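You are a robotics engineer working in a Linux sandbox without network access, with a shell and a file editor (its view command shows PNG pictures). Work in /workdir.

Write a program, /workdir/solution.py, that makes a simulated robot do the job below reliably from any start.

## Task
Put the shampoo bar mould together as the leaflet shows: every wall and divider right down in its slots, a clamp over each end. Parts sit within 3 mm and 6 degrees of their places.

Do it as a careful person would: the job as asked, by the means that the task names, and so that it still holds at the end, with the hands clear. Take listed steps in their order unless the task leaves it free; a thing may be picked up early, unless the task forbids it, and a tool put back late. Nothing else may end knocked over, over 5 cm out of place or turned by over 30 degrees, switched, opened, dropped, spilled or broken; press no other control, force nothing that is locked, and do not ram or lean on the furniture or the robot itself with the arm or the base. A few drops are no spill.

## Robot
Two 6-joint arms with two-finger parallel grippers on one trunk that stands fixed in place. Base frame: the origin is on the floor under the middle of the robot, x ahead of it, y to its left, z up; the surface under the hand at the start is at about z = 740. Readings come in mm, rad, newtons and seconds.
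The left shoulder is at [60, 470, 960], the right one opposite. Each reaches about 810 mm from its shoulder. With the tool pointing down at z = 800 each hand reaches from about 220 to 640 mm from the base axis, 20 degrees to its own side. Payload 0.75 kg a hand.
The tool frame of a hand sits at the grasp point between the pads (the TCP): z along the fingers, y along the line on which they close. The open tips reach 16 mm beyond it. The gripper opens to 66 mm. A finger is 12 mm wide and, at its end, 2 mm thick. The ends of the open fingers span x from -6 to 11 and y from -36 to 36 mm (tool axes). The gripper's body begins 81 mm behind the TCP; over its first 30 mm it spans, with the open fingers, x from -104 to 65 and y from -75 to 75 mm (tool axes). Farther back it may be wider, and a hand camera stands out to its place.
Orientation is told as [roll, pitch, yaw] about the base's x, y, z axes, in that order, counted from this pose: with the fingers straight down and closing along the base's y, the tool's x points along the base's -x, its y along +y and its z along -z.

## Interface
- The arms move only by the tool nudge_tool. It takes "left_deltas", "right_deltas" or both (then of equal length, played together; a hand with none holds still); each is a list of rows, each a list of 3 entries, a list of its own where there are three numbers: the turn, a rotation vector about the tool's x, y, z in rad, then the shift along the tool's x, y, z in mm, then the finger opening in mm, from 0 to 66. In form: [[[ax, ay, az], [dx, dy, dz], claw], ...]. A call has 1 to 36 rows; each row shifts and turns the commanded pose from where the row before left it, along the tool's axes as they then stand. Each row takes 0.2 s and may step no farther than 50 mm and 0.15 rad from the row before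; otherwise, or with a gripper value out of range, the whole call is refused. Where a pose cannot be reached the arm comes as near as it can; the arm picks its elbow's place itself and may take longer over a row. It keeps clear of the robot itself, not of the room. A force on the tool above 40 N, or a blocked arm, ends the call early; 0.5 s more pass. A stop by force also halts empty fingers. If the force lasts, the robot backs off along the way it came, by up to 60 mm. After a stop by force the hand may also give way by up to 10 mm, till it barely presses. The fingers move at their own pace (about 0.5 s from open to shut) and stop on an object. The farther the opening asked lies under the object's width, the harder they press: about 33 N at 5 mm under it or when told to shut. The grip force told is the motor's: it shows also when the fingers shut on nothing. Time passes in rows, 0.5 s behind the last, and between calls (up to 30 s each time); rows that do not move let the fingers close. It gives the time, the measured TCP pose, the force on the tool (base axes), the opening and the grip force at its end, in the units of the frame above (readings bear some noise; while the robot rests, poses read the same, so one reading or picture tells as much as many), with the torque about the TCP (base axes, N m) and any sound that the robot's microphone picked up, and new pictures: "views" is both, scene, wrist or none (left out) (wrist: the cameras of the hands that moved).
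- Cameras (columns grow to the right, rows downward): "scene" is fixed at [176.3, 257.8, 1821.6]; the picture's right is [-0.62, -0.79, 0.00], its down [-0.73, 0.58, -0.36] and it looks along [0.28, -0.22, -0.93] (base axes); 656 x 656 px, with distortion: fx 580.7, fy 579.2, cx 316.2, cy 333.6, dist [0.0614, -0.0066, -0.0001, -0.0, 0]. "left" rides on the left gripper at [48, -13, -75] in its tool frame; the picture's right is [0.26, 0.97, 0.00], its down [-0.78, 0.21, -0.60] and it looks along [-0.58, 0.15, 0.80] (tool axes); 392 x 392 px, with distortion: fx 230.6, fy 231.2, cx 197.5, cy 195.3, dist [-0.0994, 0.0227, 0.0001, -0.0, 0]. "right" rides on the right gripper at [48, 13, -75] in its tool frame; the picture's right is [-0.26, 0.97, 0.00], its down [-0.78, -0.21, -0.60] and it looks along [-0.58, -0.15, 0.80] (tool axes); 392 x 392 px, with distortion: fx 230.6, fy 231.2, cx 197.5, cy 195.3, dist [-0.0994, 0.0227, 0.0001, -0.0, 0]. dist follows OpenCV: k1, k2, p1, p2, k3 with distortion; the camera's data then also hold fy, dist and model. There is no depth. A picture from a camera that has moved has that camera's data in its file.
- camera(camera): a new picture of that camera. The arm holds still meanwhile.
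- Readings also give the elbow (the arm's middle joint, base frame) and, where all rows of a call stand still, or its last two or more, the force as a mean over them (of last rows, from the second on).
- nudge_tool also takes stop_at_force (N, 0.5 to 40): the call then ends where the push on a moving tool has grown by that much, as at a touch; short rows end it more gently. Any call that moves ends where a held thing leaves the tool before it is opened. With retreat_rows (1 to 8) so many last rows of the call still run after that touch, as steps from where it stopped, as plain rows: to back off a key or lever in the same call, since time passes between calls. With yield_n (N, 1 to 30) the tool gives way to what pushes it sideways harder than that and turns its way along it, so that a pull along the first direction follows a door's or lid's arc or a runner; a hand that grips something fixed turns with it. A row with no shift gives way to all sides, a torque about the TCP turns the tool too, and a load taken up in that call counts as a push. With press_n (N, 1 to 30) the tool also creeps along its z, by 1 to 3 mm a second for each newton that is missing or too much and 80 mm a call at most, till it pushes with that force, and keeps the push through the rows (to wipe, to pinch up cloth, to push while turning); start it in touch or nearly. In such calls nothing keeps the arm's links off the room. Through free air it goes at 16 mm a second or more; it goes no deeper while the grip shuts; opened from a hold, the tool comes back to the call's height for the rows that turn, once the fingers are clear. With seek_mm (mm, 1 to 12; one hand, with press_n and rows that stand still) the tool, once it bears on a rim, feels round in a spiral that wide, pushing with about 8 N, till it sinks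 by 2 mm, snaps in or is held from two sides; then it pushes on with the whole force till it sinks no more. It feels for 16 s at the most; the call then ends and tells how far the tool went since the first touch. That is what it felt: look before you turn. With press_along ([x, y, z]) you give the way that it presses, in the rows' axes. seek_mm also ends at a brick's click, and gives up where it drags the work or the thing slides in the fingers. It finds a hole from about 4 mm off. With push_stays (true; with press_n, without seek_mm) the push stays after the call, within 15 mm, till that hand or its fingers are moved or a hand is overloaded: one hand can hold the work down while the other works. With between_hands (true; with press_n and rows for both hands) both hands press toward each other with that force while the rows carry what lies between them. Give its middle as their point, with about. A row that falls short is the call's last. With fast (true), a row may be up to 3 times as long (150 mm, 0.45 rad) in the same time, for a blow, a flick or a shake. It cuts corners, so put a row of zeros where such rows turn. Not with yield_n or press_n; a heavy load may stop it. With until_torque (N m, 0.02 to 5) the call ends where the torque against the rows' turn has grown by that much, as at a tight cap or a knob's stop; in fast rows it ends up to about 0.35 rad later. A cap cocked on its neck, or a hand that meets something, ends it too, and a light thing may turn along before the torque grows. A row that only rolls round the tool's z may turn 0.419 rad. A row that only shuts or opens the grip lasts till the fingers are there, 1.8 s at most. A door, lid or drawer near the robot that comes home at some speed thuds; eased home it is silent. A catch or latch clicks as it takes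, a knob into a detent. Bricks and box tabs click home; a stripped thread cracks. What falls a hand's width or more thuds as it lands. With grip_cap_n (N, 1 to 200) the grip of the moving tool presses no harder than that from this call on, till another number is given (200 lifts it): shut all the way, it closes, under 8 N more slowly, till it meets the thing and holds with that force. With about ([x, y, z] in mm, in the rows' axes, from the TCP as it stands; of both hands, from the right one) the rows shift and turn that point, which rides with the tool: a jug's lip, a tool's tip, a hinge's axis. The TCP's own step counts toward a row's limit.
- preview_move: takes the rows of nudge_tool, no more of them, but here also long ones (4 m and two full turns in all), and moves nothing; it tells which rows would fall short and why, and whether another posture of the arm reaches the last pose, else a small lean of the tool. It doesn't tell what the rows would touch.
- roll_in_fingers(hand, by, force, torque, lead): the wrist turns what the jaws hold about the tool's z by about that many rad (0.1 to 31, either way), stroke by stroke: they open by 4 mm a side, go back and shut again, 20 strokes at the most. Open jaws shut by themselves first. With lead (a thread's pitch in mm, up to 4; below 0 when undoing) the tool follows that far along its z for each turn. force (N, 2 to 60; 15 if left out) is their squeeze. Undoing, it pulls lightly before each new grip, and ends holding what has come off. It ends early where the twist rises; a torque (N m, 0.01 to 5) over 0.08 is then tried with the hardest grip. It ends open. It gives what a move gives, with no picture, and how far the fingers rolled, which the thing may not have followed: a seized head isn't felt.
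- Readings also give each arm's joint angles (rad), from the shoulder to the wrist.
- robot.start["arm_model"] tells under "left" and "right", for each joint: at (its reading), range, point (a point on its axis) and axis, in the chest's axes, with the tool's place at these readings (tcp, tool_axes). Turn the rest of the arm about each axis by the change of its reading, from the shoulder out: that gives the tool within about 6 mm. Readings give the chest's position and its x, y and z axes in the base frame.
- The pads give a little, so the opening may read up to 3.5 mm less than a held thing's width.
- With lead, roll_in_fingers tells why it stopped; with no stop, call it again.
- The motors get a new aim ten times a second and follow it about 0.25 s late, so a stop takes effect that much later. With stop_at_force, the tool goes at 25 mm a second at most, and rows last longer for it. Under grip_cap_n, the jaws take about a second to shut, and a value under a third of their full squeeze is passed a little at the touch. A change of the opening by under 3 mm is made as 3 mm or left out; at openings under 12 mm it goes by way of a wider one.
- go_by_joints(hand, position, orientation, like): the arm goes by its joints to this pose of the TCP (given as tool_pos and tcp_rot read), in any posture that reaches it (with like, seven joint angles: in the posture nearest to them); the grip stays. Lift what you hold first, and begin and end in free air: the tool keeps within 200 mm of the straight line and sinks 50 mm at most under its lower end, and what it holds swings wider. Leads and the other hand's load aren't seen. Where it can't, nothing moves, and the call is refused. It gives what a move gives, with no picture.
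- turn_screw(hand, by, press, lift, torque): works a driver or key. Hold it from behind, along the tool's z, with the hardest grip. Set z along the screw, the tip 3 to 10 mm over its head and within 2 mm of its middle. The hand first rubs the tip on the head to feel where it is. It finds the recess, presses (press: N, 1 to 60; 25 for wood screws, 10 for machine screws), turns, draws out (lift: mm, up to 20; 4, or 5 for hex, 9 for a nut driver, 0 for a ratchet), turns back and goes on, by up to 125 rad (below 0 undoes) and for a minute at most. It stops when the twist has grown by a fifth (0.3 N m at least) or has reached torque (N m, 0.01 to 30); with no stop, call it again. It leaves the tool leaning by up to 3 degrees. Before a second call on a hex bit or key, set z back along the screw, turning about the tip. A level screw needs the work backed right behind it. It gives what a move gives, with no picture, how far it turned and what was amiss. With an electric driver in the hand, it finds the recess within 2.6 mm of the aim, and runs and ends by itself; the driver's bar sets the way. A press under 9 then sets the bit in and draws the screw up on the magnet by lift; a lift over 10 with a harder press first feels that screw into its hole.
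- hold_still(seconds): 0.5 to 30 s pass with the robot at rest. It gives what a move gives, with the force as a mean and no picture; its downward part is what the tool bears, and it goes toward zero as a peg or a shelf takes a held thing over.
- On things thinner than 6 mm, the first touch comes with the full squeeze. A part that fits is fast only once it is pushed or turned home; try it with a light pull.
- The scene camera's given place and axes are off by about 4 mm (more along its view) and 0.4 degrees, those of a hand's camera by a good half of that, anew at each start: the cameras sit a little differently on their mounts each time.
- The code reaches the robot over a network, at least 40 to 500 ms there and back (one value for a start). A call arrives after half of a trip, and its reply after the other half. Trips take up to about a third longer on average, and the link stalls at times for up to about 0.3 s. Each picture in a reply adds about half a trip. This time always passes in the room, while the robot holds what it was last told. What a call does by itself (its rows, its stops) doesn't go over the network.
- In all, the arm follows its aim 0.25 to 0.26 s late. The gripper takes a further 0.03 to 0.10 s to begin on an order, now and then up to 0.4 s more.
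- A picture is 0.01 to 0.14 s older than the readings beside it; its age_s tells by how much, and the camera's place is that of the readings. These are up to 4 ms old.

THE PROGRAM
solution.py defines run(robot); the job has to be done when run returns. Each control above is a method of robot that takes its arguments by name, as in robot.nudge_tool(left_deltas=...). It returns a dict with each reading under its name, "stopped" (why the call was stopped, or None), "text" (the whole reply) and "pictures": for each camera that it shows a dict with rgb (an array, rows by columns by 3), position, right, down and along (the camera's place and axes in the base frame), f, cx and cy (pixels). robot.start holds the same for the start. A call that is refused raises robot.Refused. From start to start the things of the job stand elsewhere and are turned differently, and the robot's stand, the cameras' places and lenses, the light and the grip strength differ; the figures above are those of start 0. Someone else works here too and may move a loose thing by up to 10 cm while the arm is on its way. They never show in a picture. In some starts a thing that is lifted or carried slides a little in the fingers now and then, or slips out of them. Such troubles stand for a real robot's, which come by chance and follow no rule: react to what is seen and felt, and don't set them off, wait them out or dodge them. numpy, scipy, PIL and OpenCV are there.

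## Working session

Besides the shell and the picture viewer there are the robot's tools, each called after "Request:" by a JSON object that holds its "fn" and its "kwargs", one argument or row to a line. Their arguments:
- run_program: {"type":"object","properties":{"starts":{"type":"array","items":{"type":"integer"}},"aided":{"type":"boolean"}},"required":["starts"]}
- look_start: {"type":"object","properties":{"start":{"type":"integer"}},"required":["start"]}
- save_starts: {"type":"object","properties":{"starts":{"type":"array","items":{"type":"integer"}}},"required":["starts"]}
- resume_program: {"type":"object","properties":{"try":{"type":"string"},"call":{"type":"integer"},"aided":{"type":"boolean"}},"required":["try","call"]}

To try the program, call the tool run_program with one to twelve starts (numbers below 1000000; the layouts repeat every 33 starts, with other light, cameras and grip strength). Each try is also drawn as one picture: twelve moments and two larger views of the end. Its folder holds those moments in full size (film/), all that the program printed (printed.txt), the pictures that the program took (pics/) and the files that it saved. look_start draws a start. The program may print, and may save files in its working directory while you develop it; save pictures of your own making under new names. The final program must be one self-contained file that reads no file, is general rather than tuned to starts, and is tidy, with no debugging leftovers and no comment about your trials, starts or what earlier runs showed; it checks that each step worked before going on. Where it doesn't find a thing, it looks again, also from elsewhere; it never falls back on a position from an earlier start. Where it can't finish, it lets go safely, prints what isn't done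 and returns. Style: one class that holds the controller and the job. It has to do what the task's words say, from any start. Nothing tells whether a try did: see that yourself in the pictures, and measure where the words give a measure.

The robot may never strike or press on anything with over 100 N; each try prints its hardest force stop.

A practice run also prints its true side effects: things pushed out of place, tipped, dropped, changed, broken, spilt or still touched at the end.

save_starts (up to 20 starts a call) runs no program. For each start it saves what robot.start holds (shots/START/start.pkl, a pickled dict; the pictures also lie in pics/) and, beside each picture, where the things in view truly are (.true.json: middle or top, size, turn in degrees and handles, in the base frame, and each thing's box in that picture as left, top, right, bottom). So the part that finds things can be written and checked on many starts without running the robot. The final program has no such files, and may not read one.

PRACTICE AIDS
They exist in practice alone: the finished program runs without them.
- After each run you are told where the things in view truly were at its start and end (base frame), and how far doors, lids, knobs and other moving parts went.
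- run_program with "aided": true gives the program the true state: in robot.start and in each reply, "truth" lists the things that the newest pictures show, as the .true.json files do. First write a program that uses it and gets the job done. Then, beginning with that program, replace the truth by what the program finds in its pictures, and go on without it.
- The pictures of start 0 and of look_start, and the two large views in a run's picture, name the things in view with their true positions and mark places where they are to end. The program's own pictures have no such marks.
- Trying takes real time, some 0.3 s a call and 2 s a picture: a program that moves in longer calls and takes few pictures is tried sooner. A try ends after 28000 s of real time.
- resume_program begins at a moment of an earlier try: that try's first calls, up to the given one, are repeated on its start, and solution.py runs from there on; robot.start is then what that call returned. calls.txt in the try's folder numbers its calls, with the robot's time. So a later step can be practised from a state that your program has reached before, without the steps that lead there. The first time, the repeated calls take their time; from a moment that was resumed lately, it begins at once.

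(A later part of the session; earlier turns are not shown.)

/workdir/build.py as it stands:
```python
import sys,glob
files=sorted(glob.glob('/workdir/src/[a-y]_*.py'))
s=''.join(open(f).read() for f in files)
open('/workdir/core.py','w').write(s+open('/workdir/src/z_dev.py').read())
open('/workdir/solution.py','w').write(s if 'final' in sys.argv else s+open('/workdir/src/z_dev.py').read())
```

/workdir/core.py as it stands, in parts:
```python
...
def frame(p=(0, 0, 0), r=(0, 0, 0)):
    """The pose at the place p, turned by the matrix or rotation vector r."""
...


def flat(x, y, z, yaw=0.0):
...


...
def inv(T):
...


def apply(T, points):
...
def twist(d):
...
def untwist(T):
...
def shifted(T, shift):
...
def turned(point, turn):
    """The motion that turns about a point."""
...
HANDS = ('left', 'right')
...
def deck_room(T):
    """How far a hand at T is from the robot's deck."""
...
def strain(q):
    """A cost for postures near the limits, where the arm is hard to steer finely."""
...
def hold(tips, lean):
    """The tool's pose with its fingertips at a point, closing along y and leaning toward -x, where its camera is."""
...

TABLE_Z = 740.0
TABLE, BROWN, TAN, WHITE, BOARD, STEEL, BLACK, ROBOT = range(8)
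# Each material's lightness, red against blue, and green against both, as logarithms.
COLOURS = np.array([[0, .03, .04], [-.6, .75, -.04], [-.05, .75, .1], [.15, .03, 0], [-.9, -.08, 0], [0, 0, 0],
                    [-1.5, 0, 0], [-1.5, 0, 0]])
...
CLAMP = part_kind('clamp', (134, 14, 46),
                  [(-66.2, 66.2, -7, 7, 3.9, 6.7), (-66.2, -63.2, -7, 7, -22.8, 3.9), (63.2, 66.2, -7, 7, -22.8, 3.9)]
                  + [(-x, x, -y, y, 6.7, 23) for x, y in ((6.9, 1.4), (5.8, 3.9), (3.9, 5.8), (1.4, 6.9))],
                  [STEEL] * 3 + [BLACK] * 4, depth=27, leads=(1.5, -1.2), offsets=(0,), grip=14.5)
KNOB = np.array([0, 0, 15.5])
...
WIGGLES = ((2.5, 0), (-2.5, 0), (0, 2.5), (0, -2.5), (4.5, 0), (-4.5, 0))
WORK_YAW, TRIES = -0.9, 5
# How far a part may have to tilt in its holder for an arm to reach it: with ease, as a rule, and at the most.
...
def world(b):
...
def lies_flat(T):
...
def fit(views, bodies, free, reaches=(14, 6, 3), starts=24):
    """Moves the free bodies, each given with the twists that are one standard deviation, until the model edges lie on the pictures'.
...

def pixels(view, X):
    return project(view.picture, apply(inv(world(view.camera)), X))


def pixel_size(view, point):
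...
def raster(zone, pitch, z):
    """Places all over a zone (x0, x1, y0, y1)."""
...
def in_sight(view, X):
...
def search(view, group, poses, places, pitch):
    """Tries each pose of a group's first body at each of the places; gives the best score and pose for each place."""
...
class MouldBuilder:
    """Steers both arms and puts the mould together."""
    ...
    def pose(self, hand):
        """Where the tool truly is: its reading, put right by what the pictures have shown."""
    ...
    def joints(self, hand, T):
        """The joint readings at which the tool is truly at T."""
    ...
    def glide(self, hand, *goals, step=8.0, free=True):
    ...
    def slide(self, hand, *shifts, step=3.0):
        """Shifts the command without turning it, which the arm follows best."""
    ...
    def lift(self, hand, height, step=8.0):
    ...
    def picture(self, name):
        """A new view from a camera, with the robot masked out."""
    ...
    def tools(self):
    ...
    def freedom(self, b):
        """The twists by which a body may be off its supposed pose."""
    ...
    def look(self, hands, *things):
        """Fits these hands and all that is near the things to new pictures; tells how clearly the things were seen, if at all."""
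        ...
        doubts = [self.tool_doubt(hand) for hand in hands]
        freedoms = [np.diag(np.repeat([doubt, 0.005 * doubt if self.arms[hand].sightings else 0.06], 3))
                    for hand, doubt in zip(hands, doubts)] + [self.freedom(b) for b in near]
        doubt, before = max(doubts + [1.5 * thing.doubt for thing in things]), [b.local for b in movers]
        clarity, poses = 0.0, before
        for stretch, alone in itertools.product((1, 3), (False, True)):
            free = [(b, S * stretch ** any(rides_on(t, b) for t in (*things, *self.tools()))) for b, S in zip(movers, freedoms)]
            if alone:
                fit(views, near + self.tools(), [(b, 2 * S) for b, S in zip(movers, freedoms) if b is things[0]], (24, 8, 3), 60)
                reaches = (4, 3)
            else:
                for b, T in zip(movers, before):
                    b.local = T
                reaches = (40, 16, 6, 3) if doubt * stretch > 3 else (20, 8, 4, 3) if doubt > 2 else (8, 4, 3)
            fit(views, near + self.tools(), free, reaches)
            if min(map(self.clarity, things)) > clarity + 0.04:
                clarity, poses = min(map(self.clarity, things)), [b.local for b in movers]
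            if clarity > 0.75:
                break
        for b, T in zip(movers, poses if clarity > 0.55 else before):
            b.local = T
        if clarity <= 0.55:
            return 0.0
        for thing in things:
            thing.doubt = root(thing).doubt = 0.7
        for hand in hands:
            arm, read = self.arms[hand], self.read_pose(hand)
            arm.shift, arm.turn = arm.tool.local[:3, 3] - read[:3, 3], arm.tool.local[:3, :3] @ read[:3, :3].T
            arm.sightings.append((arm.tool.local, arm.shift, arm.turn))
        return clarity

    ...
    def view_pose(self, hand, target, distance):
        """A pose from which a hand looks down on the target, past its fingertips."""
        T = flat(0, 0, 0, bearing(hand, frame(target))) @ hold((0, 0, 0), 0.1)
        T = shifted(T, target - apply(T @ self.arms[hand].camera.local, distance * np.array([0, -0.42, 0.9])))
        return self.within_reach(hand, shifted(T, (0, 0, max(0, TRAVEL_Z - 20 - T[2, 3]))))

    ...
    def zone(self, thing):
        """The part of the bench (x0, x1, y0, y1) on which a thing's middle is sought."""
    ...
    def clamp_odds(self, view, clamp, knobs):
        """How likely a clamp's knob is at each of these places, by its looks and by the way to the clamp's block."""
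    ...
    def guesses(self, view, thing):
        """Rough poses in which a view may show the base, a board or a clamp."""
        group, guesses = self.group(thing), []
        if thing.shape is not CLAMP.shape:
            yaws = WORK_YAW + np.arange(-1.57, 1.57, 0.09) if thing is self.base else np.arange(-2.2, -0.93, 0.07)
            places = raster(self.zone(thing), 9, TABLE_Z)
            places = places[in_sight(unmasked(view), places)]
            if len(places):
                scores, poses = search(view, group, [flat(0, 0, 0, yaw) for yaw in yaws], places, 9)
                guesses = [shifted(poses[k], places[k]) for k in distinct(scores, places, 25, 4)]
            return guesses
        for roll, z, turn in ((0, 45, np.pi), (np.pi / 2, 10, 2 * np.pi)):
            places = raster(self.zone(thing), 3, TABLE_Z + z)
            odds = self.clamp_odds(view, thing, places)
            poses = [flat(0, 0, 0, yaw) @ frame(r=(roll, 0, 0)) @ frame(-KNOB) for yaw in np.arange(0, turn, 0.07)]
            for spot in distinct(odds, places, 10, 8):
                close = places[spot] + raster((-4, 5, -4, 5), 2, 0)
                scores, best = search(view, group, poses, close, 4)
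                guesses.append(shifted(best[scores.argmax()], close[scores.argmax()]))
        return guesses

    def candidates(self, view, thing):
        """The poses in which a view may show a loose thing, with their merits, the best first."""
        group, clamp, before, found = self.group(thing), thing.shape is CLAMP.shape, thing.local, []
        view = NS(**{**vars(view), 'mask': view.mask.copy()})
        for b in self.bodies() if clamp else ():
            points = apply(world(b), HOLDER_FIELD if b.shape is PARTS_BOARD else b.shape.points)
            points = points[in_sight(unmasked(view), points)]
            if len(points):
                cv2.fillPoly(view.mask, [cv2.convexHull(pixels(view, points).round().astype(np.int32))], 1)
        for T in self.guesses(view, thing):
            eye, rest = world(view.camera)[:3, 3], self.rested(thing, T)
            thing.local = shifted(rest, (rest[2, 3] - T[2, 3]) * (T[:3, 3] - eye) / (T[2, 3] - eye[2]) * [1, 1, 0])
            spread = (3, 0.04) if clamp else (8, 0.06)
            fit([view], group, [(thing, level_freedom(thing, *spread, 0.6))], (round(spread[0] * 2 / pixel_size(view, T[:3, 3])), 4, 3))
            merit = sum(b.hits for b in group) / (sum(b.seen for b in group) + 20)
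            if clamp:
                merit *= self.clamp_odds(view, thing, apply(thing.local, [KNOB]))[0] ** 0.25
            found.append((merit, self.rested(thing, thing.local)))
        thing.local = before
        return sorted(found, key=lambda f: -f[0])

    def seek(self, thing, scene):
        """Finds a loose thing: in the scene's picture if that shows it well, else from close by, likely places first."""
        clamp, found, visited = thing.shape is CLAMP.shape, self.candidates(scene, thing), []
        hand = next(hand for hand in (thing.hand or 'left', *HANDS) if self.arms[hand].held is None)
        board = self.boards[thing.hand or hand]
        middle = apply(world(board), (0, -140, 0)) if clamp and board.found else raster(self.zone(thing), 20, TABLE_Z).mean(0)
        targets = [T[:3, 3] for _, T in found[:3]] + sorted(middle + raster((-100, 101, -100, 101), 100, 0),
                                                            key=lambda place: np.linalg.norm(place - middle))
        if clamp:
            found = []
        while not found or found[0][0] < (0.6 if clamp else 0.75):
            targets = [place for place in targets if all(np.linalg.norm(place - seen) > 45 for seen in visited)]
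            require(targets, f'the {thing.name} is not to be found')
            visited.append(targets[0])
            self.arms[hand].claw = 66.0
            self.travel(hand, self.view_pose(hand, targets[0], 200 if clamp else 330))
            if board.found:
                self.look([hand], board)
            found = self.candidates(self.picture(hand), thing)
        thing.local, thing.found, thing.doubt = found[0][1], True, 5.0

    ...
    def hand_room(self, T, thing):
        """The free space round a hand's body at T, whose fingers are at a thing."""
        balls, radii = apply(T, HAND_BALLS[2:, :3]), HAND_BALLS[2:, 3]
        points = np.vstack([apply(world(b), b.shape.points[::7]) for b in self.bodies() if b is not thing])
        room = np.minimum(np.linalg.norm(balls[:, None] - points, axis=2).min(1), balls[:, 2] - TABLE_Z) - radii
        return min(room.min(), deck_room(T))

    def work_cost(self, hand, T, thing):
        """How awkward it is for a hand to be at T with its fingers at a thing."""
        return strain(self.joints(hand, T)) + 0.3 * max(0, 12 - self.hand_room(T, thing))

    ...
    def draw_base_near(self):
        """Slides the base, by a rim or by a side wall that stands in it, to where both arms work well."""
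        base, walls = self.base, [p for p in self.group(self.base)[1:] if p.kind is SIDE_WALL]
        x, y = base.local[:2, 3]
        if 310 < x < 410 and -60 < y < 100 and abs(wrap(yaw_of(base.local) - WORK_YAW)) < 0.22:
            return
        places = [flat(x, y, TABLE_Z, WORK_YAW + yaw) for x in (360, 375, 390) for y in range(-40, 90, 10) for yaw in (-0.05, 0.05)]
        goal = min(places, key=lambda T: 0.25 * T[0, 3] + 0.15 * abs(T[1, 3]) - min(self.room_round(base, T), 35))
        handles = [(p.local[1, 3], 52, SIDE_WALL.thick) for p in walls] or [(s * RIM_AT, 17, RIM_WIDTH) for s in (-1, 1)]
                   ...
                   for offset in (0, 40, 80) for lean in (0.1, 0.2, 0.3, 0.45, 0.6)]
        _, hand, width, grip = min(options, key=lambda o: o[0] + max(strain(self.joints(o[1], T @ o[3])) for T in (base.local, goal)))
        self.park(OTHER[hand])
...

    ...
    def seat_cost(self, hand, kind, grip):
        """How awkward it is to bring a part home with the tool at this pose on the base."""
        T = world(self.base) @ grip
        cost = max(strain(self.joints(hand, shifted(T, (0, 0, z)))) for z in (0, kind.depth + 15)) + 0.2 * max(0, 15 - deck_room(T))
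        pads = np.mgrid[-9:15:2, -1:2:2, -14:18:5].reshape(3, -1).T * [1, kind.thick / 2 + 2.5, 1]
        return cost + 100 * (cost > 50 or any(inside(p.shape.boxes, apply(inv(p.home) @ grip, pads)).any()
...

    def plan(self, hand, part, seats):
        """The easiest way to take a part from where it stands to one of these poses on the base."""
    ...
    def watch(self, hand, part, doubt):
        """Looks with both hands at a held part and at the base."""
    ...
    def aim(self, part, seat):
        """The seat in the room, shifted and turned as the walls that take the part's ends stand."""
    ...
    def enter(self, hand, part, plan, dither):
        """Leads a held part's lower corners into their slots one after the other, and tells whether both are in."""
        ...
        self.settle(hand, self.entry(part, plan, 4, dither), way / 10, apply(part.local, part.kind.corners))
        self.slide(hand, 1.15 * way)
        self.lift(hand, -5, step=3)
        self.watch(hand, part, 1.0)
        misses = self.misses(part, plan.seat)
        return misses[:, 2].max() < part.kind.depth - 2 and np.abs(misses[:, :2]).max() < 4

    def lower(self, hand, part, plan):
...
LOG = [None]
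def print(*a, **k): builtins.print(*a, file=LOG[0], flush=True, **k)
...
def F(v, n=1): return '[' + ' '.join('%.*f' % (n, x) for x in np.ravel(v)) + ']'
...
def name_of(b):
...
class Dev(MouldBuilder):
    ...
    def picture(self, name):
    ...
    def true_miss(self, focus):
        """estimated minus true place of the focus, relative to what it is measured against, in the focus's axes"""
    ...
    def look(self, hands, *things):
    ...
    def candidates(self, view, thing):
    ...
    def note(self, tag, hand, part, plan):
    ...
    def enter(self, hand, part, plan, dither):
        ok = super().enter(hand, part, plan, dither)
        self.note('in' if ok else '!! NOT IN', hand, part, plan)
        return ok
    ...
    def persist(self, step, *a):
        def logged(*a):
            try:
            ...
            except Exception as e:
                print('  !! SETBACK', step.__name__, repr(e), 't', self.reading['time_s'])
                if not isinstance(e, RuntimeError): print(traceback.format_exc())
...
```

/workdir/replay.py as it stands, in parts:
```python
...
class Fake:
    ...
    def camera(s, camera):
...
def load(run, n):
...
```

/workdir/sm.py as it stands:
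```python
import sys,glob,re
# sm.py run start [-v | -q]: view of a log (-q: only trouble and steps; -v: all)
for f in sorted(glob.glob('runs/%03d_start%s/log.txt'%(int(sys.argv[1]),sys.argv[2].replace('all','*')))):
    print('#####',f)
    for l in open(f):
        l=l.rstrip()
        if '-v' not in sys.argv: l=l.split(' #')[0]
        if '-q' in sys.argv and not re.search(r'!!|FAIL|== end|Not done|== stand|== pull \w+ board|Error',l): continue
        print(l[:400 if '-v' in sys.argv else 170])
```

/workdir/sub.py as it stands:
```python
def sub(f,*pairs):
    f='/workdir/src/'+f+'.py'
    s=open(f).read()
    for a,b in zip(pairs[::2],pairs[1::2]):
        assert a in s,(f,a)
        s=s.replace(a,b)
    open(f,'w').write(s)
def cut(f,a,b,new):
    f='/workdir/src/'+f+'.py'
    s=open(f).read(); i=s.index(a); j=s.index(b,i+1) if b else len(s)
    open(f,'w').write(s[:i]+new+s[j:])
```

View /workdir/v/m.png

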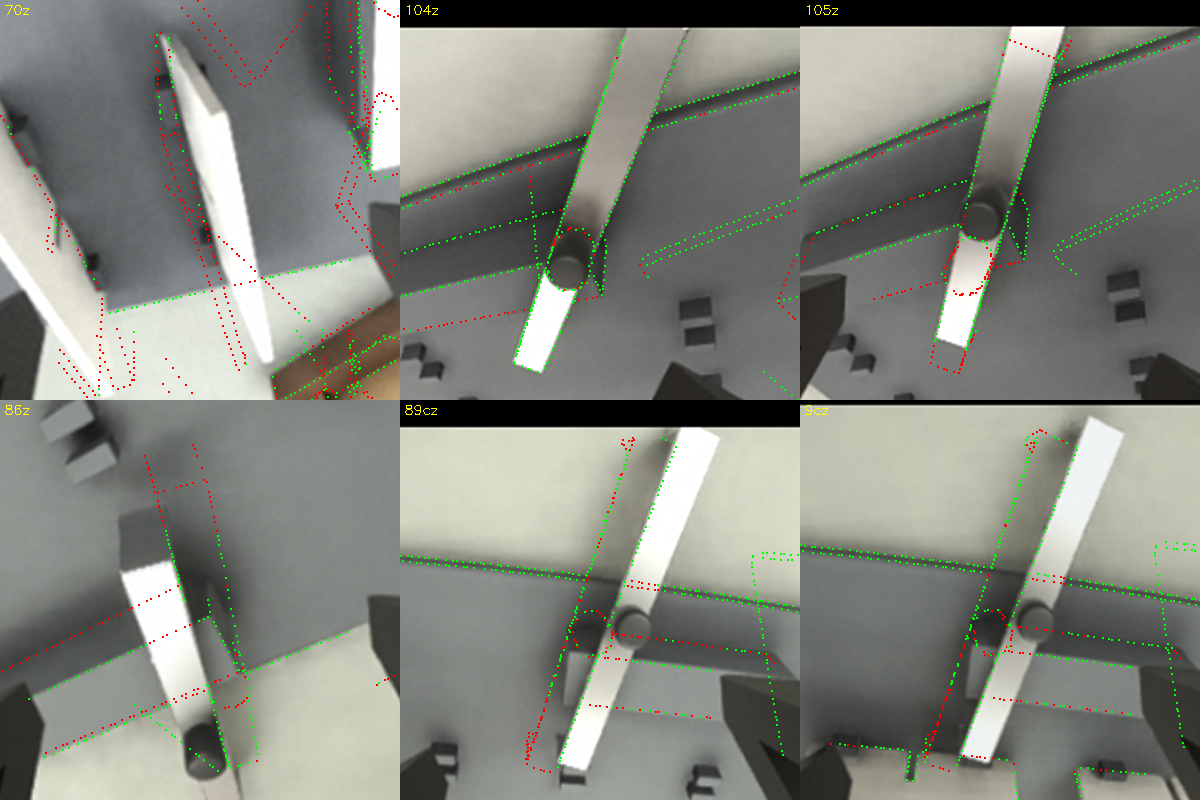

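```bash
cd /workdir && cat > t10.py <<'E'
from replay import *
import core
for r,n in (('20:3',89),('20:3',9),('20:3',93),('20:3',97)):
    m,hands,things=load(r,n); c=things[0]; v=m.picture(hands[0])
    out=[]
    for merit,T in MouldBuilder.candidates(m,v,c):
        c.local=T; o=m.clamp_odds(v,c,apply(T,[KNOB]))[0]
        out.append('%.2f/%.2f %s'%(merit/max(o,1e-3)**.25,o,m.true_miss(c)[4:].split(' tilt')[0]))
    print(n,*out[:5],sep=' | ')
m,hands,things=load('20:10',70); p=things[0]; v=m.picture('right')
m.look(hands,*things)
for roll in (-14,-10,-5,0,5,10,14):
    m,hands,things=load('20:10',70); p=things[0]
    p.local=p.home@turned(p.kind.foot,(np.radians(roll),0,0)); m.look(hands,*things); print(roll,F(untwist(inv(p.home)@p.local)*[1,1,1,57,57,57],0))
E
python t10.py | cut -c1-250 | cut -d'#' -f1
```

```text
89 | 0.61/0.87 [6.8 -8.3 0.0] dyaw -1 | 0.58/0.60 [-7.7 -4.9 -1.3] dyaw -0 | 0.64/0.30 [15.4 -9.4 1.2] dyaw -0 | 0.62/0.27 [-55.3 6.4 -4.5] dyaw -0 | 0.57/0.31 [28.9 -14.1 2.0] dyaw 0
9 | 0.62/0.79 [5.2 -13.9 0.6] dyaw -1 | 0.60/0.86 [2.2 -13.1 0.0] dyaw -1 | 0.60/0.64 [-13.6 -9.5 -1.3] dyaw -1 | 0.56/0.39 [27.1 -18.7 2.0] dyaw 0 | 0.58/0.30 [24.1 -18.2 2.0] dyaw 0
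93 | 0.56/0.65 [7.5 20.2 0.0] dyaw -1 | 0.48/0.80 [6.4 -8.3 0.0] dyaw -1 | 0.48/0.80 [6.3 -8.3 0.0] dyaw -1 | 0.54/0.51 [-10.4 -4.0 -1.3] dyaw -1 | 0.48/0.59 [3.2 9.1 8.0] dyaw -2
97 | 0.73/0.21 [3.4 8.6 -0.5] dyaw 1 | 0.45/0.71 [54.1 -2.2 8.0] dyaw 37 | 0.44/0.68 [5.1 -11.6 -4.5] dyaw -5 | 0.38/0.74 [3.6 -16.5 -4.5] dyaw -9 | 0.39/0.70 [28.1 -20.6 0.6] dyaw 49
    L70 FAIL short 0.00 abs [2.5 0.1 0.0] dyaw -1 tilt 10 
    L70 short 0.72 abs [-2.4 -3.8 2.1] dyaw -0 tilt 10 
-14 [2 -4 2 10 -0 -0]
    L70 FAIL short 0.00 abs [8.0 0.7 -0.5] dyaw -1 tilt 10 
-10 [0 5 -0 -10 0 0]
    L70 FAIL short 0.00 abs [5.3 0.7 -0.1] dyaw -1 tilt 10 
-5 [0 3 -0 -5 0 0]
    L70 FAIL short 0.00 abs [2.6 0.7 0.0] dyaw -1 tilt 10 
0 [0 0 0 0 0 0]
    L70 short 0.73 abs [-2.4 -2.1 -0.3] dyaw -0 tilt 10 
5 [1 -4 -0 10 0 -0]
    L70 short 0.73 abs [-3.0 -0.8 -0.4] dyaw -1 tilt 10 
10 [1 -5 -0 10 0 -0]
    L70 short 0.73 abs [-2.9 -0.9 -0.2] dyaw -1 tilt 10 
14 [1 -5 -0 10 0 -0]
```

```bash
cd /workdir && python - <<'E'
from sub import *
sub('d_vis', "def pixels(view, X):", '''def refit(views, bodies, b, S):
    """Fits one body anew from starts all round its pose, since other edges of it may show from there."""
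    start, steps, fits = b.local, 2 * S.T[S.any(0)], []
    for step in np.vstack([np.zeros(6), steps, -steps]):
        b.local = start @ twist(step)
        fits.append((fit(views, bodies, [(b, S)], (10, 4, 3), 12), b.local))
    b.local = max(fits, key=lambda f: f[0])[1]


def pixels(view, X):''')
sub('f_find', "                fit(views, near + self.tools(), [(b, 2 * S) for b, S in zip(movers, freedoms) if b is things[0]], (24, 8, 3), 60)\n",
 "                refit(views, near + self.tools(), things[0], self.freedom(things[0]))\n",
'''            places = raster(self.zone(thing), 3, TABLE_Z + z)
            odds = self.clamp_odds(view, thing, places)
            poses = [flat(0, 0, 0, yaw) @ frame(r=(roll, 0, 0)) @ frame(-KNOB) for yaw in np.arange(0, turn, 0.07)]
''', '''            poses = [flat(0, 0, 0, yaw) @ frame(r=(roll, 0, 0)) @ frame(-KNOB) for yaw in np.arange(0, turn, 0.07)]
            if view.camera.parent is None:
                places = raster(self.zone(thing), 3, TABLE_Z + z)
                odds = self.clamp_odds(view, thing, places)
            else:
                places = raster(self.zone(thing), 5, TABLE_Z + z)
                places = places[in_sight(view, places) & (pixel_size(view, places) < 1.4)]
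                odds = search(view, group, poses, places, 5)[0] if len(places) else np.zeros(1)
''',
'''            if clamp:
                merit *=''', '''            if clamp and view.camera.parent is None:
                merit *=''')
E
python build.py; cat > t11.py <<'E'
from replay import *
import core,re,time,builtins,sys
core.LOG[0]=open('/dev/null','w')
for d in sorted(sum([glob.glob('runs/%03d_start*'%int(r)) for r in sys.argv[1:]],[])):
    ns=[int(x) for x in re.findall(r'C(\d+) (?:left|right) clamp',open(d+'/log.txt').read())][:6]
    for n in ns:
        m,hands,things=load(d,n); c=things[0]; v=m.picture(hands[0]); t=time.time()
        f=MouldBuilder.candidates(m,v,c); t=time.time()-t
        if not f: builtins.print(d[5:],n,'none'); continue
        c.local=f[0][1]; a=m.true_miss(c)[4:]
        other=[g[0] for g in f if np.linalg.norm((g[1]-f[0][1])[:3,3])>8]
        builtins.print(d[5:],n,'%.2f %.2f'%(f[0][0],other[0] if other else 0),a,'lying'*int(lies_flat(c.local)),'%.1fs'%t)
E
python t11.py 19 20; python replay.py 20:10 70 20:19 105 20:3 86 | cut -c1-100
```

```text
019_start1 6 0.84 0.64 [0.1 1.0 0.5] dyaw 1 tilt 4  4.5s
019_start1 9 0.82 0.63 [1.8 2.0 0.0] dyaw 1 tilt 90 lying 4.4s
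019_start1 121 0.46 0.40 [412.1 25.5 9.0] dyaw -45 tilt 90 lying 3.6s
019_start1 123 0.60 0.59 [217.0 -30.0 25.0] dyaw -43 tilt 90  3.6s
019_start1 125 0.55 0.54 [219.0 -39.9 25.0] dyaw -44 tilt 90  3.8s
019_start1 127 0.68 0.59 [168.1 -59.6 9.0] dyaw -44 tilt 90 lying 4.3s
019_start10 6 0.80 0.60 [-1.7 2.5 0.5] dyaw -1 tilt 4  4.6s
019_start10 9 0.82 0.69 [1.9 -0.3 -0.0] dyaw 0 tilt 0  4.5s
019_start10 20 0.80 0.66 [8.9 0.0 -0.0] dyaw -1 tilt 0  4.4s
019_start10 50 0.81 0.55 [12.2 1.3 -0.0] dyaw -1 tilt 0  4.4s
020_start1 6 0.82 0.57 [1.2 -0.0 0.5] dyaw 2 tilt 4  4.2s
020_start1 9 0.77 0.61 [1.9 1.1 0.0] dyaw 1 tilt 90 lying 4.2s
020_start10 6 0.80 0.60 [0.6 2.4 0.5] dyaw -1 tilt 4  4.0s
020_start10 9 0.85 0.65 [0.6 -0.1 -0.0] dyaw -1 tilt 0  3.5s
020_start10 18 0.83 0.68 [-2.1 -1.0 -0.0] dyaw -2 tilt 0  3.6s
020_start18 6 0.78 0.51 [-0.3 2.0 -0.0] dyaw 1 tilt 90 lying 4.0s
020_start18 8 0.88 0.53 [-1.3 2.6 -0.0] dyaw 1 tilt 90 lying 3.5s
020_start18 11 0.82 0.58 [2.7 3.0 0.0] dyaw 0 tilt 0  3.8s
020_start19 9 0.82 0.66 [2.7 -2.2 -0.4] dyaw 3 tilt 11  3.6s
020_start19 11 0.88 0.73 [3.3 0.1 -0.4] dyaw 3 tilt 11  3.8s
020_start19 14 0.55 0.52 [14.8 -8.1 0.5] dyaw -1 tilt 10  3.9s
020_start19 16 0.82 0.70 [9.5 7.1 -0.3] dyaw -0 tilt 10  3.5s
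020_start19 18 0.85 0.69 [8.6 4.9 -0.3] dyaw -0 tilt 10  3.6s
020_start3 6 0.84 0.63 [0.5 -1.2 -5.5] dyaw -0 tilt 10  3.9s
020_start3 9 0.82 0.72 [-0.7 2.2 -0.5] dyaw -1 tilt 8  3.9s
020_start3 89 0.82 0.67 [4.6 6.9 0.0] dyaw -1 tilt 8  3.8s
020_start3 91 0.55 0.54 [171.6 166.5 -16.0] dyaw 11 tilt 8 lying 3.2s
020_start3 93 0.76 0.65 [3.3 6.8 -0.5] dyaw -1 tilt 8  3.7s
020_start3 95 0.57 0.55 [-12.1 84.7 -9.0] dyaw -79 tilt 8  4.0s
020_start9 6 0.85 0.55 [5.4 -1.9 0.5] dyaw 0 tilt 4  4.1s
020_start9 9 0.82 0.61 [3.1 3.4 0.0] dyaw -2 tilt 90 lying 3.8s
    L70 short 0.73 abs [-2.7 -1.1 0.1] dyaw -1 tilt 10 # base 48/82 board 144/188 clamp 112/124 end 
    L105 clamp 0.63 abs [20.4 -15.3 3.6] dyaw 3 tilt 11 # board 338/389 *clamp 154/231 1.7s left jum
    L86 clamp 0.56 abs [18.9 -8.7 -17.9] dyaw -2 tilt 8 # base 3/3 board 136/211 *clamp 61/104 1.2s 
```

```bash
cd /workdir && python - <<'E'
from sub import *
sub('f_find', '''        for b, T in zip(movers, poses if clarity > 0.55 else before):
            b.local = T
        if clarity <= 0.55:
            return 0.0
''', '''        seen = clarity > (0.68 if things[0].parent is None and things[0].shape is CLAMP.shape else 0.55)
        for b, T in zip(movers, poses if seen else before):
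            b.local = T
        if not seen:
            return 0.0
''', "found[0][0] < (0.6 if clamp else 0.75)", "found[0][0] < 0.73",
"200 if clamp else 330", "220 if clamp else 330",
"distance * np.array([0, -0.42, 0.9])", "distance * np.array([0, -0.35, 0.94])",
"hold((0, 0, 0), 0.1)", "hold((0, 0, 0), 0.05)")
sub('g_job', '''        room = np.minimum(np.linalg.norm(balls[:, None] - points, axis=2).min(1), balls[:, 2] - TABLE_Z) - radii
''', '''        ground = np.where((balls[:, 0] + radii > CLUTTER_X) & (np.abs(balls[:, 1]) + radii > CLUTTER_Y), CLUTTER_Z, TABLE_Z)
        room = np.minimum(np.linalg.norm(balls[:, None] - points, axis=2).min(1), balls[:, 2] - ground) - radii
''',
"key=lambda o: o[0] + max(strain(self.joints(o[1], T @ o[3])) for T in (base.local, goal)))",
"key=lambda o: o[0] + max(self.arm_cost(o[1], T @ o[3]) for T in (base.local, goal)))",
'''    def work_cost(self''', '''    def arm_cost(self, hand, T):
        """How awkward it is for an arm to have its tool at T."""
        return strain(self.joints(hand, T)) + 0.2 * max(0, 15 - deck_room(T))

    def work_cost(self''',
'''        return strain(self.joints(hand, T)) + 0.3 * max(0, 12 - self.hand_room(T, thing))''',
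'''        return self.arm_cost(hand, T) + 0.3 * max(0, 12 - self.hand_room(T, thing))''',
"        return min(room.min(), deck_room(T))", "        return room.min()",
'''        T = world(self.base) @ grip
        cost = max(strain(self.joints(hand, shifted(T, (0, 0, z)))) for z in (0, kind.depth + 15)) + 0.2 * max(0, 15 - deck_room(T))
''', '''        cost = max(self.arm_cost(hand, shifted(world(self.base) @ grip, (0, 0, z))) for z in (0, kind.depth + 15))
''',
'''        self.slide(hand, 1.15 * way)
        self.lift(hand, -5, step=3)
        self.watch(hand, part, 1.0)
        misses = self.misses(part, plan.seat)
        return misses[:, 2].max() < part.kind.depth - 2 and np.abs(misses[:, :2]).max() < 4
''', '''        self.slide(hand, 1.1 * way)
        kind, end = part.kind, plan.near_end
        for lead, sweep in SWEEPS:
            level = self.aim(part, plan.seat) @ frame((end * lead * kind.leads[1], 0, kind.depth - 6))
            self.glide(hand, *[level @ turned(kind.corners[int(end > 0)], (0, 0, aside / kind.length)) @ inv(part.local)
                               for aside in sweep], step=1.5, free=False)
            self.watch(hand, part, 1.0)
            misses = self.misses(part, plan.seat)
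            entered = misses[:, 2] < kind.depth - 2.5
            if np.abs(misses[:, :2]).max() > 5 or entered[0] == entered[1]:
                break
        return entered.all() and np.abs(misses[:, :2]).max() < 5
''')
sub('c_parts', "TABLE_Z = 740.0\n", "TABLE_Z = 740.0\n# Other things stand on the bench beside the boards, beyond this x and this y to either side, up to this z.\nCLUTTER_X, CLUTTER_Y, CLUTTER_Z = 400.0, 440.0, 830.0\n",
"WORK_YAW, TRIES", "# While its second corner still rests on top, it is pushed further along and that corner is swept across the slot.\nSWEEPS = ((1, (0,)), (1.6, (2.5, -2.5, 0)), (2.3, (-4, 4, 0)))\nWORK_YAW, TRIES")
sub('z_dev', '''        ok = super().enter(hand, part, plan, dither)
        self.note('in' if ok else '!! NOT IN', hand, part, plan)''', '''        n = self.shot
        ok = super().enter(hand, part, plan, dither)
        self.note('%s%d %s' % ('in' if ok else '!! NOT IN', self.shot - n - 1, name_of(part)), hand, part, plan)''',
"step.__name__, repr(e), 't', self.reading['time_s'])", "str(e), 't', self.reading['time_s'], 'L', self.shot, *['%s w %.1f z %.0f' % (h[0], self.reading[h + '_width'], self.pose(h)[2, 3]) for h in HANDS])")
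E
python build.py; python -c "import core"
```

```text
(no output)
```

Request:
{"fn": "run_program", "kwargs": {
  "starts": [1,18,10,3,19,20],
  "aided": true
}}

```text
start 1: the program ran to its end; ended at 894 s after 486 calls; force stops 0; side effects: none; picture: runs/021_start1/film.png
truly, at the start (base frame, mm): mould base middle [528.0, 16.0, 752.0], turned 168.0 degrees; mould side middle [523.0, 293.0, 780.0], turned -91.0 degrees; mould end middle [655.0, -263.0, 774.0], turned -90.0 degrees; mould clamp middle [370.0, -315.0, 747.0], turned 112.0 degrees; mould side middle [588.0, 293.0, 780.0], turned -91.0 degrees; mould end middle [655.0, -407.0, 774.0], turned -90.0 degrees; mould clamp middle [392.0, 353.0, 767.0], turned -152.0 degrees; long divider middle [658.0, 292.0, 774.0], turned -91.0 degrees; short divider middle [520.0, -263.0, 780.0], turned -90.0 degrees; short divider middle [520.0, -407.0, 780.0], turned -90.0 degrees; short divider middle [585.0, -263.0, 780.0], turned -90.0 degrees; short divider middle [585.0, -407.0, 780.0], turned -90.0 degrees; parts board middle [555.0, -335.0, 759.0], turned -90.0 degrees; teal t-shirt middle [556.0, -618.0, 776.0], its own corners (two of the hem, then the upper outer ends) [[569.0, -700.0, 746.0], [552.0, -631.0, 745.0], [660.0, -571.0, 745.0], [481.0, -675.0, 745.0]], the middle of its top edge [581.0, -540.0, 750.0], 19% lying open; laundry tub middle [565.0, -626.0, 782.0], turned -90.0 degrees
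truly, at the end (base frame, mm): mould base middle [348.0, -5.0, 752.0], turned 120.0 degrees; mould side middle [397.0, 22.0, 783.0], turned 120.0 degrees; mould end middle [297.0, 87.0, 789.0], turned -151.0 degrees; mould clamp middle [400.0, -96.0, 810.0], turned 29.0 degrees; mould side middle [300.0, -33.0, 783.0], turned -61.0 degrees; mould clamp middle [297.0, 85.0, 810.0], turned -151.0 degrees; long divider middle [349.0, -5.0, 789.0], turned -60.0 degrees; short divider middle [378.0, -57.0, 795.0], turned 29.0 degrees; short divider middle [359.0, -22.0, 795.0], turned 29.0 degrees; short divider middle [339.0, 13.0, 795.0], turned 29.0 degrees; short divider middle [319.0, 47.0, 795.0], turned 29.0 degrees

start 18: the program ran to its end; ended at 892 s after 561 calls; force stops 1, the hardest at 57 N; side effects: none; picture: runs/021_start18/film.png
truly, at the start (base frame, mm): mould base middle [515.0, -44.0, 752.0], turned 28.0 degrees; mould side middle [504.0, 263.0, 780.0], turned -97.0 degrees; mould end middle [649.0, -268.0, 774.0], turned -89.0 degrees; mould clamp middle [374.0, -386.0, 763.0], turned -82.0 degrees; mould side middle [569.0, 256.0, 780.0], turned -97.0 degrees; mould end middle [652.0, -412.0, 774.0], turned -89.0 degrees; mould clamp middle [457.0, 379.0, 756.0], turned 119.0 degrees; long divider middle [639.0, 248.0, 774.0], turned -97.0 degrees; short divider middle [514.0, -270.0, 780.0], turned -89.0 degrees; short divider middle [517.0, -414.0, 780.0], turned -89.0 degrees; short divider middle [579.0, -269.0, 780.0], turned -89.0 degrees; short divider middle [582.0, -413.0, 780.0], turned -89.0 degrees; parts board middle [551.0, -342.0, 759.0], turned -89.0 degrees; parts board middle [539.0,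 259.0, 759.0], turned -97.0 degrees
truly, at the end (base frame, mm): mould base middle [388.0, 4.0, 752.0], turned -42.0 degrees; mould side middle [425.0, 46.0, 783.0], turned 138.0 degrees; mould end middle [309.0, 74.0, 789.0], turned -132.0 degrees; mould clamp middle [465.0, -65.0, 810.0], turned -132.0 degrees; mould side middle [350.0, -38.0, 783.0], turned -42.0 degrees; mould end middle [466.0, -65.0, 789.0], turned 48.0 degrees; mould clamp middle [311.0, 72.0, 810.0], turned 49.0 degrees; long divider middle [388.0, 4.0, 789.0], turned -42.0 degrees; short divider middle [432.0, -36.0, 795.0], turned 49.0 degrees; short divider middle [402.0, -9.0, 795.0], turned 49.0 degrees; short divider middle [372.0, 17.0, 795.0], turned 49.0 degrees; short divider middle [342.0, 44.0, 795.0], turned 48.0 degrees

start 10: the program ran to its end; ended at 572 s after 311 calls; force stops 1, the hardest at 40 N; side effects: none; picture: runs/021_start10/film.png
truly, at the start (base frame, mm): mould base middle [528.0, 114.0, 752.0], turned -7.0 degrees; mould side middle [552.0, 383.0, 780.0], turned -86.0 degrees; mould end middle [705.0, -163.0, 774.0], turned -90.0 degrees; mould clamp middle [505.0, -235.0, 774.0], turned -90.0 degrees; mould side middle [617.0, 387.0, 780.0], turned -86.0 degrees; mould end middle [705.0, -307.0, 774.0], turned -90.0 degrees; mould clamp middle [407.0, 393.0, 767.0], turned -13.0 degrees; long divider middle [687.0, 392.0, 774.0], turned -86.0 degrees; short divider middle [570.0, -163.0, 780.0], turned -90.0 degrees; short divider middle [570.0, -307.0, 780.0], turned -90.0 degrees; short divider middle [635.0, -163.0, 780.0], turned -90.0 degrees; short divider middle [635.0, -307.0, 780.0], turned -90.0 degrees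; parts board middle [605.0, -235.0, 759.0], turned -90.0 degrees
truly, at the end (base frame, mm): mould base middle [352.0, 55.0, 752.0], turned -61.0 degrees; mould side middle [401.0, 82.0, 783.0], turned 119.0 degrees; mould end middle [367.0, 13.0, 769.0], turned -61.0 degrees; mould clamp middle [459.0, -244.0, 774.0], turned -89.0 degrees; mould side middle [303.0, 28.0, 783.0], turned -61.0 degrees; mould end middle [404.0, -36.0, 789.0], turned 29.0 degrees; mould clamp middle [407.0, 393.0, 767.0], turned -13.0 degrees; long divider middle [687.0, 392.0, 774.0], turned -86.0 degrees; short divider middle [522.0, -171.0, 780.0], turned -89.0 degrees; short divider middle [524.0, -315.0, 780.0], turned -89.0 degrees; short divider middle [588.0, -170.0, 780.0], turned -89.0 degrees; short divider middle [590.0, -314.0, 780.0], turned -89.0 degrees

start 3: the program ran to its end; ended at 1024 s after 547 calls; force stops 0; side effects: none; picture: runs/021_start3/film.png
truly, at the start (base frame, mm): mould base middle [569.0, 19.0, 752.0], turned -89.0 degrees; mould side middle [499.0, 324.0, 780.0], turned -93.0 degrees; mould end middle [655.0, -213.0, 774.0], turned -90.0 degrees; mould clamp middle [429.0, -314.0, 772.0], turned -12.0 degrees; mould side middle [564.0, 321.0, 780.0], turned -93.0 degrees; mould end middle [655.0, -357.0, 774.0], turned -90.0 degrees; mould clamp middle [412.0, 319.0, 773.0], turned -103.0 degrees; long divider middle [634.0, 317.0, 774.0], turned -93.0 degrees; short divider middle [520.0, -213.0, 780.0], turned -90.0 degrees; short divider middle [520.0, -357.0, 780.0], turned -90.0 degrees; short divider middle [585.0, -213.0, 780.0], turned -90.0 degrees; short divider middle [585.0, -357.0, 780.0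], turned -90.0 degrees; parts board middle [555.0, -285.0, 759.0], turned -90.0 degrees
truly, at the end (base frame, mm): mould base middle [372.0, 18.0, 752.0], turned -55.0 degrees; mould side middle [418.0, 51.0, 783.0], turned 125.0 degrees; mould end middle [312.0, 105.0, 789.0], turned -145.0 degrees; mould clamp middle [432.0, -67.0, 810.0], turned -145.0 degrees; mould side middle [326.0, -13.0, 783.0], turned -55.0 degrees; mould end middle [433.0, -67.0, 789.0], turned 35.0 degrees; mould clamp middle [311.0, 105.0, 810.0], turned -145.0 degrees; long divider middle [372.0, 20.0, 789.0], turned -55.0 degrees; short divider middle [407.0, -30.0, 795.0], turned 35.0 degrees; short divider middle [384.0, 3.0, 795.0], turned 35.0 degrees; short divider middle [361.0, 36.0, 795.0], turned -145.0 degrees; short divider middle [338.0, 69.0, 795.0], turned 35.0 degrees

start 19: the program ran to its end; ended at 493 s after 266 calls; force stops 0; side effects: none; picture: runs/021_start19/film.png
truly, at the start (base frame, mm): mould base middle [491.0, -4.0, 752.0], turned 161.0 degrees; mould side middle [520.0, 275.0, 780.0], turned -90.0 degrees; mould end middle [654.0, -277.0, 774.0], turned -93.0 degrees; mould clamp middle [421.0, -321.0, 771.0], turned 46.0 degrees; mould side middle [585.0, 275.0, 780.0], turned -90.0 degrees; mould end middle [646.0, -420.0, 774.0], turned -93.0 degrees; mould clamp middle [439.0, 324.0, 773.0], turned -36.0 degrees; long divider middle [655.0, 275.0, 774.0], turned -90.0 degrees; short divider middle [520.0, -269.0, 780.0], turned -93.0 degrees; short divider middle [512.0, -413.0, 780.0], turned -93.0 degrees; short divider middle [585.0, -273.0, 780.0], turned -93.0 degrees; short divider middle [576.0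, -416.0, 780.0], turned -93.0 degrees; parts board middle [551.0, -343.0, 759.0], turned -93.0 degrees; parts board middle [555.0, 275.0, 759.0], turned -90.0 degrees; teal t-shirt middle [556.0, -618.0, 776.0], its own corners (two of the hem, then the upper outer ends) [[569.0, -700.0, 746.0], [552.0, -631.0, 745.0], [660.0, -571.0, 745.0], [481.0, -675.0, 745.0]], the middle of its top edge [581.0, -540.0, 750.0], 19% lying open; laundry tub middle [565.0, -626.0, 782.0], turned -90.0 degrees
truly, at the end (base frame, mm): mould base middle [453.0, -22.0, 752.0], turned 127.0 degrees; mould side middle [268.0, 197.0, 771.0], turned 44.0 degrees; mould end middle [654.0, -277.0, 774.0], turned -93.0 degrees; mould clamp middle [421.0, -321.0, 771.0], turned 46.0 degrees; mould side middle [587.0, 277.0, 780.0], turned -90.0 degrees; mould end middle [646.0, -420.0, 774.0], turned -93.0 degrees; mould clamp middle [441.0, 325.0, 773.0], turned -36.0 degrees; long divider middle [657.0, 277.0, 774.0], turned -90.0 degrees; short divider middle [520.0, -269.0, 780.0], turned -93.0 degrees; short divider middle [512.0, -413.0, 780.0], turned -93.0 degrees; short divider middle [585.0, -273.0, 780.0], turned -93.0 degrees; short divider middle [576.0, -416.0, 780.0], turned -93.0 degrees

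start 20: the program ran to its end; ended at 888 s after 470 calls; force stops 0; side effects: none; picture: runs/021_start20/film.png
truly, at the start (base frame, mm): mould base middle [509.0, 35.0, 752.0], turned 158.0 degrees; mould side middle [509.0, 346.0, 780.0], turned -92.0 degrees; mould end middle [647.0, -185.0, 774.0], turned -88.0 degrees; mould clamp middle [401.0, -234.0, 767.0], turned 105.0 degrees; mould side middle [574.0, 344.0, 780.0], turned -92.0 degrees; mould end middle [652.0, -329.0, 774.0], turned -88.0 degrees; mould clamp middle [432.0, 372.0, 774.0], turned -49.0 degrees; long divider middle [644.0, 342.0, 774.0], turned -92.0 degrees; short divider middle [512.0, -189.0, 780.0], turned -88.0 degrees; short divider middle [517.0, -333.0, 780.0], turned -88.0 degrees; short divider middle [577.0, -187.0, 780.0], turned -88.0 degrees; short divider middle [582.0, -331.0, 780.0], turned -88.0 degrees; parts board middle [550.0, -260.0, 759.0], turned -88.0 degrees; parts board middle [544.0, 345.0, 759.0], turned -92.0 degrees
truly, at the end (base frame, mm): mould base middle [372.0, 39.0, 752.0], turned 124.0 degrees; mould side middle [418.0, 71.0, 783.0], turned 124.0 degrees; mould end middle [313.0, 127.0, 789.0], turned -146.0 degrees; mould clamp middle [430.0, -46.0, 810.0], turned 35.0 degrees; mould side middle [325.0, 8.0, 783.0], turned -56.0 degrees; mould end middle [430.0, -47.0, 789.0], turned 34.0 degrees; mould clamp middle [313.0, 125.0, 810.0], turned -146.0 degrees; long divider middle [371.0, 41.0, 789.0], turned -56.0 degrees; short divider middle [405.0, -9.0, 795.0], turned 34.0 degrees; short divider middle [383.0, 24.0, 795.0], turned 34.0 degrees; short divider middle [360.0, 57.0, 795.0], turned -146.0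 degrees; short divider middle [338.0, 90.0, 795.0], turned 34.0 degrees
```

```bash
cd /workdir && python sm.py 21 all -q | cut -c1-150 | awk '/#####/{n=0} {n++; if(n<=14 || /== end|Not done/) print}'; grep -hoE '^  in[0-9] \w+' runs/021*/log.txt | sort | uniq -c
```

```text
##### runs/021_start1/log.txt
  !! NOT IN1 end near [1.6 -1.6 49.3] far [1.6 -1.6 49.8] F [-5 -15 -0]
== stand up right
== end t 893.7 fitted 11
##### runs/021_start10/log.txt
== pull right board [605.0 -237.9] -91 -> [555.4 -244.3] -91 room [-57 -74 -90]
  !! stop left [407 99 771] t 159.6 None [" arm can't take that pose from this posture; short by 0.0 mm and 0.052 rad)"]
  !! sits not [-5.1 -0.9 1.3 -5.2 -0.8 -0.7]
  !! SETBACK the end wall does not sit right down t 428.7 L 54 l w 66.0 z 944 r w 23.8 z 840
  !! stop right [285 160 921] t 476.5 ): the force on the tool passed its limit at 40 N  []
  !! NOT IN1 end near [-16.8 -26.2 108.4] far [-15.6 -23.6 124.3] F [3 10 2]
  !! stop right [286 157 1041] t 481.7 None [': joint 3 at its end (1 is at the shoulder); short by 9.0 mm and 0.017 rad)']
  !! stop right [290 154 1074] t 483.5 None [': joint 3 at its end (1 is at the shoulder); short by 9.0 mm and 0.017 rad)']
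    L59 FAIL end 0.00 rel [-3.4 2.3 -2.6]
  !! SETBACK the end wall is not seen in the fingers t 483.5 L 60 l w 66.0 z 944 r w 8.8 z 1074
  !! stop right [290 153 1062] t 490.4 None [' joint 3 at its end (1 is at the shoulder); short by 13.0 mm and 0.017 rad)']
  !! SETBACK the right arm was stopped on its way t 490.4 L 60 l w 66.0 z 944 r w 8.8 z 1062
  !! stop right [290 154 1050] t 494.9 None [' joint 3 at its end (1 is at the shoulder); short by 12.0 mm and 0.017 rad)']
Not done, as the right arm was stopped on its way: end wall, long divider, short divider, short divider, short divider, short divider, clamp, clamp
== end t 571.9 fitted 3
##### runs/021_start18/log.txt
  !! stop left [358 103 785] t 87.6 e tool; the commanded pose is now the measured one []
  !! NOT IN1 end near [-0.7 0.4 48.4] far [-0.7 0.3 49.8] F [-9 -9 0]
  !! NOT IN1 end near [-0.8 -0.1 47.6] far [-0.8 -0.5 49.3] F [-8 -8 0]
  !! NOT IN1 end near [-0.1 -0.2 48.9] far [-0.1 0.1 50.4] F [-10 -8 0]
== stand up left
  !! stop left [287 258 758] t 776.2 ): the force on the tool passed its limit at 57 N  []
== end t 891.7 fitted 11
##### runs/021_start19/log.txt
  !! SETBACK the base is not in the fingers t 103.3 L 18 l w 0.0 z 773 r w 66.0 z 974
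  !! stop left [494 48 778] t 128.9 e tool; the commanded pose is now the measured one []
  !! NOT IN2 side near [-1.5 0.2 14.6] far [-1.5 2.6 13.4] F [7 -8 -3]
  !! NOT IN1 side near [-2.6 0.7 13.2] far [-2.6 -0.6 15.3] F [-6 8 10]
  !! NOT IN2 side near [-1.1 -2.0 15.1] far [-1.1 2.8 11.3] F [-3 5 10]
  !! NOT IN1 side near [-2.7 0.3 14.2] far [-2.6 3.1 12.7] F [-5 8 8]
  !! NOT IN1 side near [-2.4 1.6 13.9] far [-2.4 3.9 15.2] F [-5 6 11]
  !! NOT IN3 side near [-0.4 -0.1 15.2] far [-0.3 5.3 16.0] F [0 -1 5]
  !! SETBACK the side wall does not go into its slots t 364.4 L 51 l w 11.2 z 847 r w 66.0 z 937
    L64 FAIL side 0.00 rel [-76.8 -57.8 5.8]
  !! SETBACK the side wall is not seen in the fingers t 428.4 L 65 l w 11.2 z 888 r w 66.0 z 911
    L67 FAIL side 0.00 rel [-53.7 -60.0 0.3]
  !! SETBACK the side wall is not seen in the fingers t 442.2 L 68 l w 11.2 z 887 r w 66.0 z 930
Not done, as the side wall is not seen in the fingers: side wall, side wall, end wall, end wall, long divider, short divider, short divider, short div
== end t 493.0 fitted 0
##### runs/021_start20/log.txt
  !! NOT IN1 end near [-2.0 0.0 48.0] far [-2.0 0.2 48.5] F [-15 -14 -2]
  !! NOT IN1 end near [-3.1 0.8 50.2] far [-3.1 0.1 52.0] F [-14 -14 -1]
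  !! NOT IN1 end near [-1.8 0.7 48.8] far [-1.8 1.5 50.0] F [-14 -14 -1]
== end t 887.4 fitted 11
##### runs/021_start3/log.txt
  !! stop right [351 -85 781] t 102.0 e tool; the commanded pose is now the measured one []
  !! NOT IN1 end near [-1.0 0.5 49.1] far [-1.0 0.9 50.4] F [-14 -12 0]
  !! NOT IN1 end near [-0.8 0.5 48.5] far [-0.8 0.2 49.5] F [-14 -14 -0]
  !! NOT IN1 end near [-0.7 1.0 49.2] far [-0.7 0.4 50.5] F [-13 -13 -1]
  !! NOT IN1 end near [-1.7 0.5 48.7] far [-1.7 0.5 49.9] F [-13 -13 -1]
  !! NOT IN1 end near [-1.3 0.9 51.8] far [-1.3 1.0 52.9] F [-13 -13 -2]
  !! NOT IN1 end near [-2.6 1.8 51.6] far [-2.6 1.6 53.8] F [-13 -12 -2]
  !! SETBACK the end wall does not go into its slots t 430.1 L 61 l w 66.0 z 947 r w 9.0 z 891
== end t 1024.0 fitted 11
      8   in1 clamp
      7   in1 end
      2   in1 long
     16   in1 short
      7   in1 side
      2   in2 end
      1   in2 long
      3   in2 side
      1   in3 end
      1   in3 long
```

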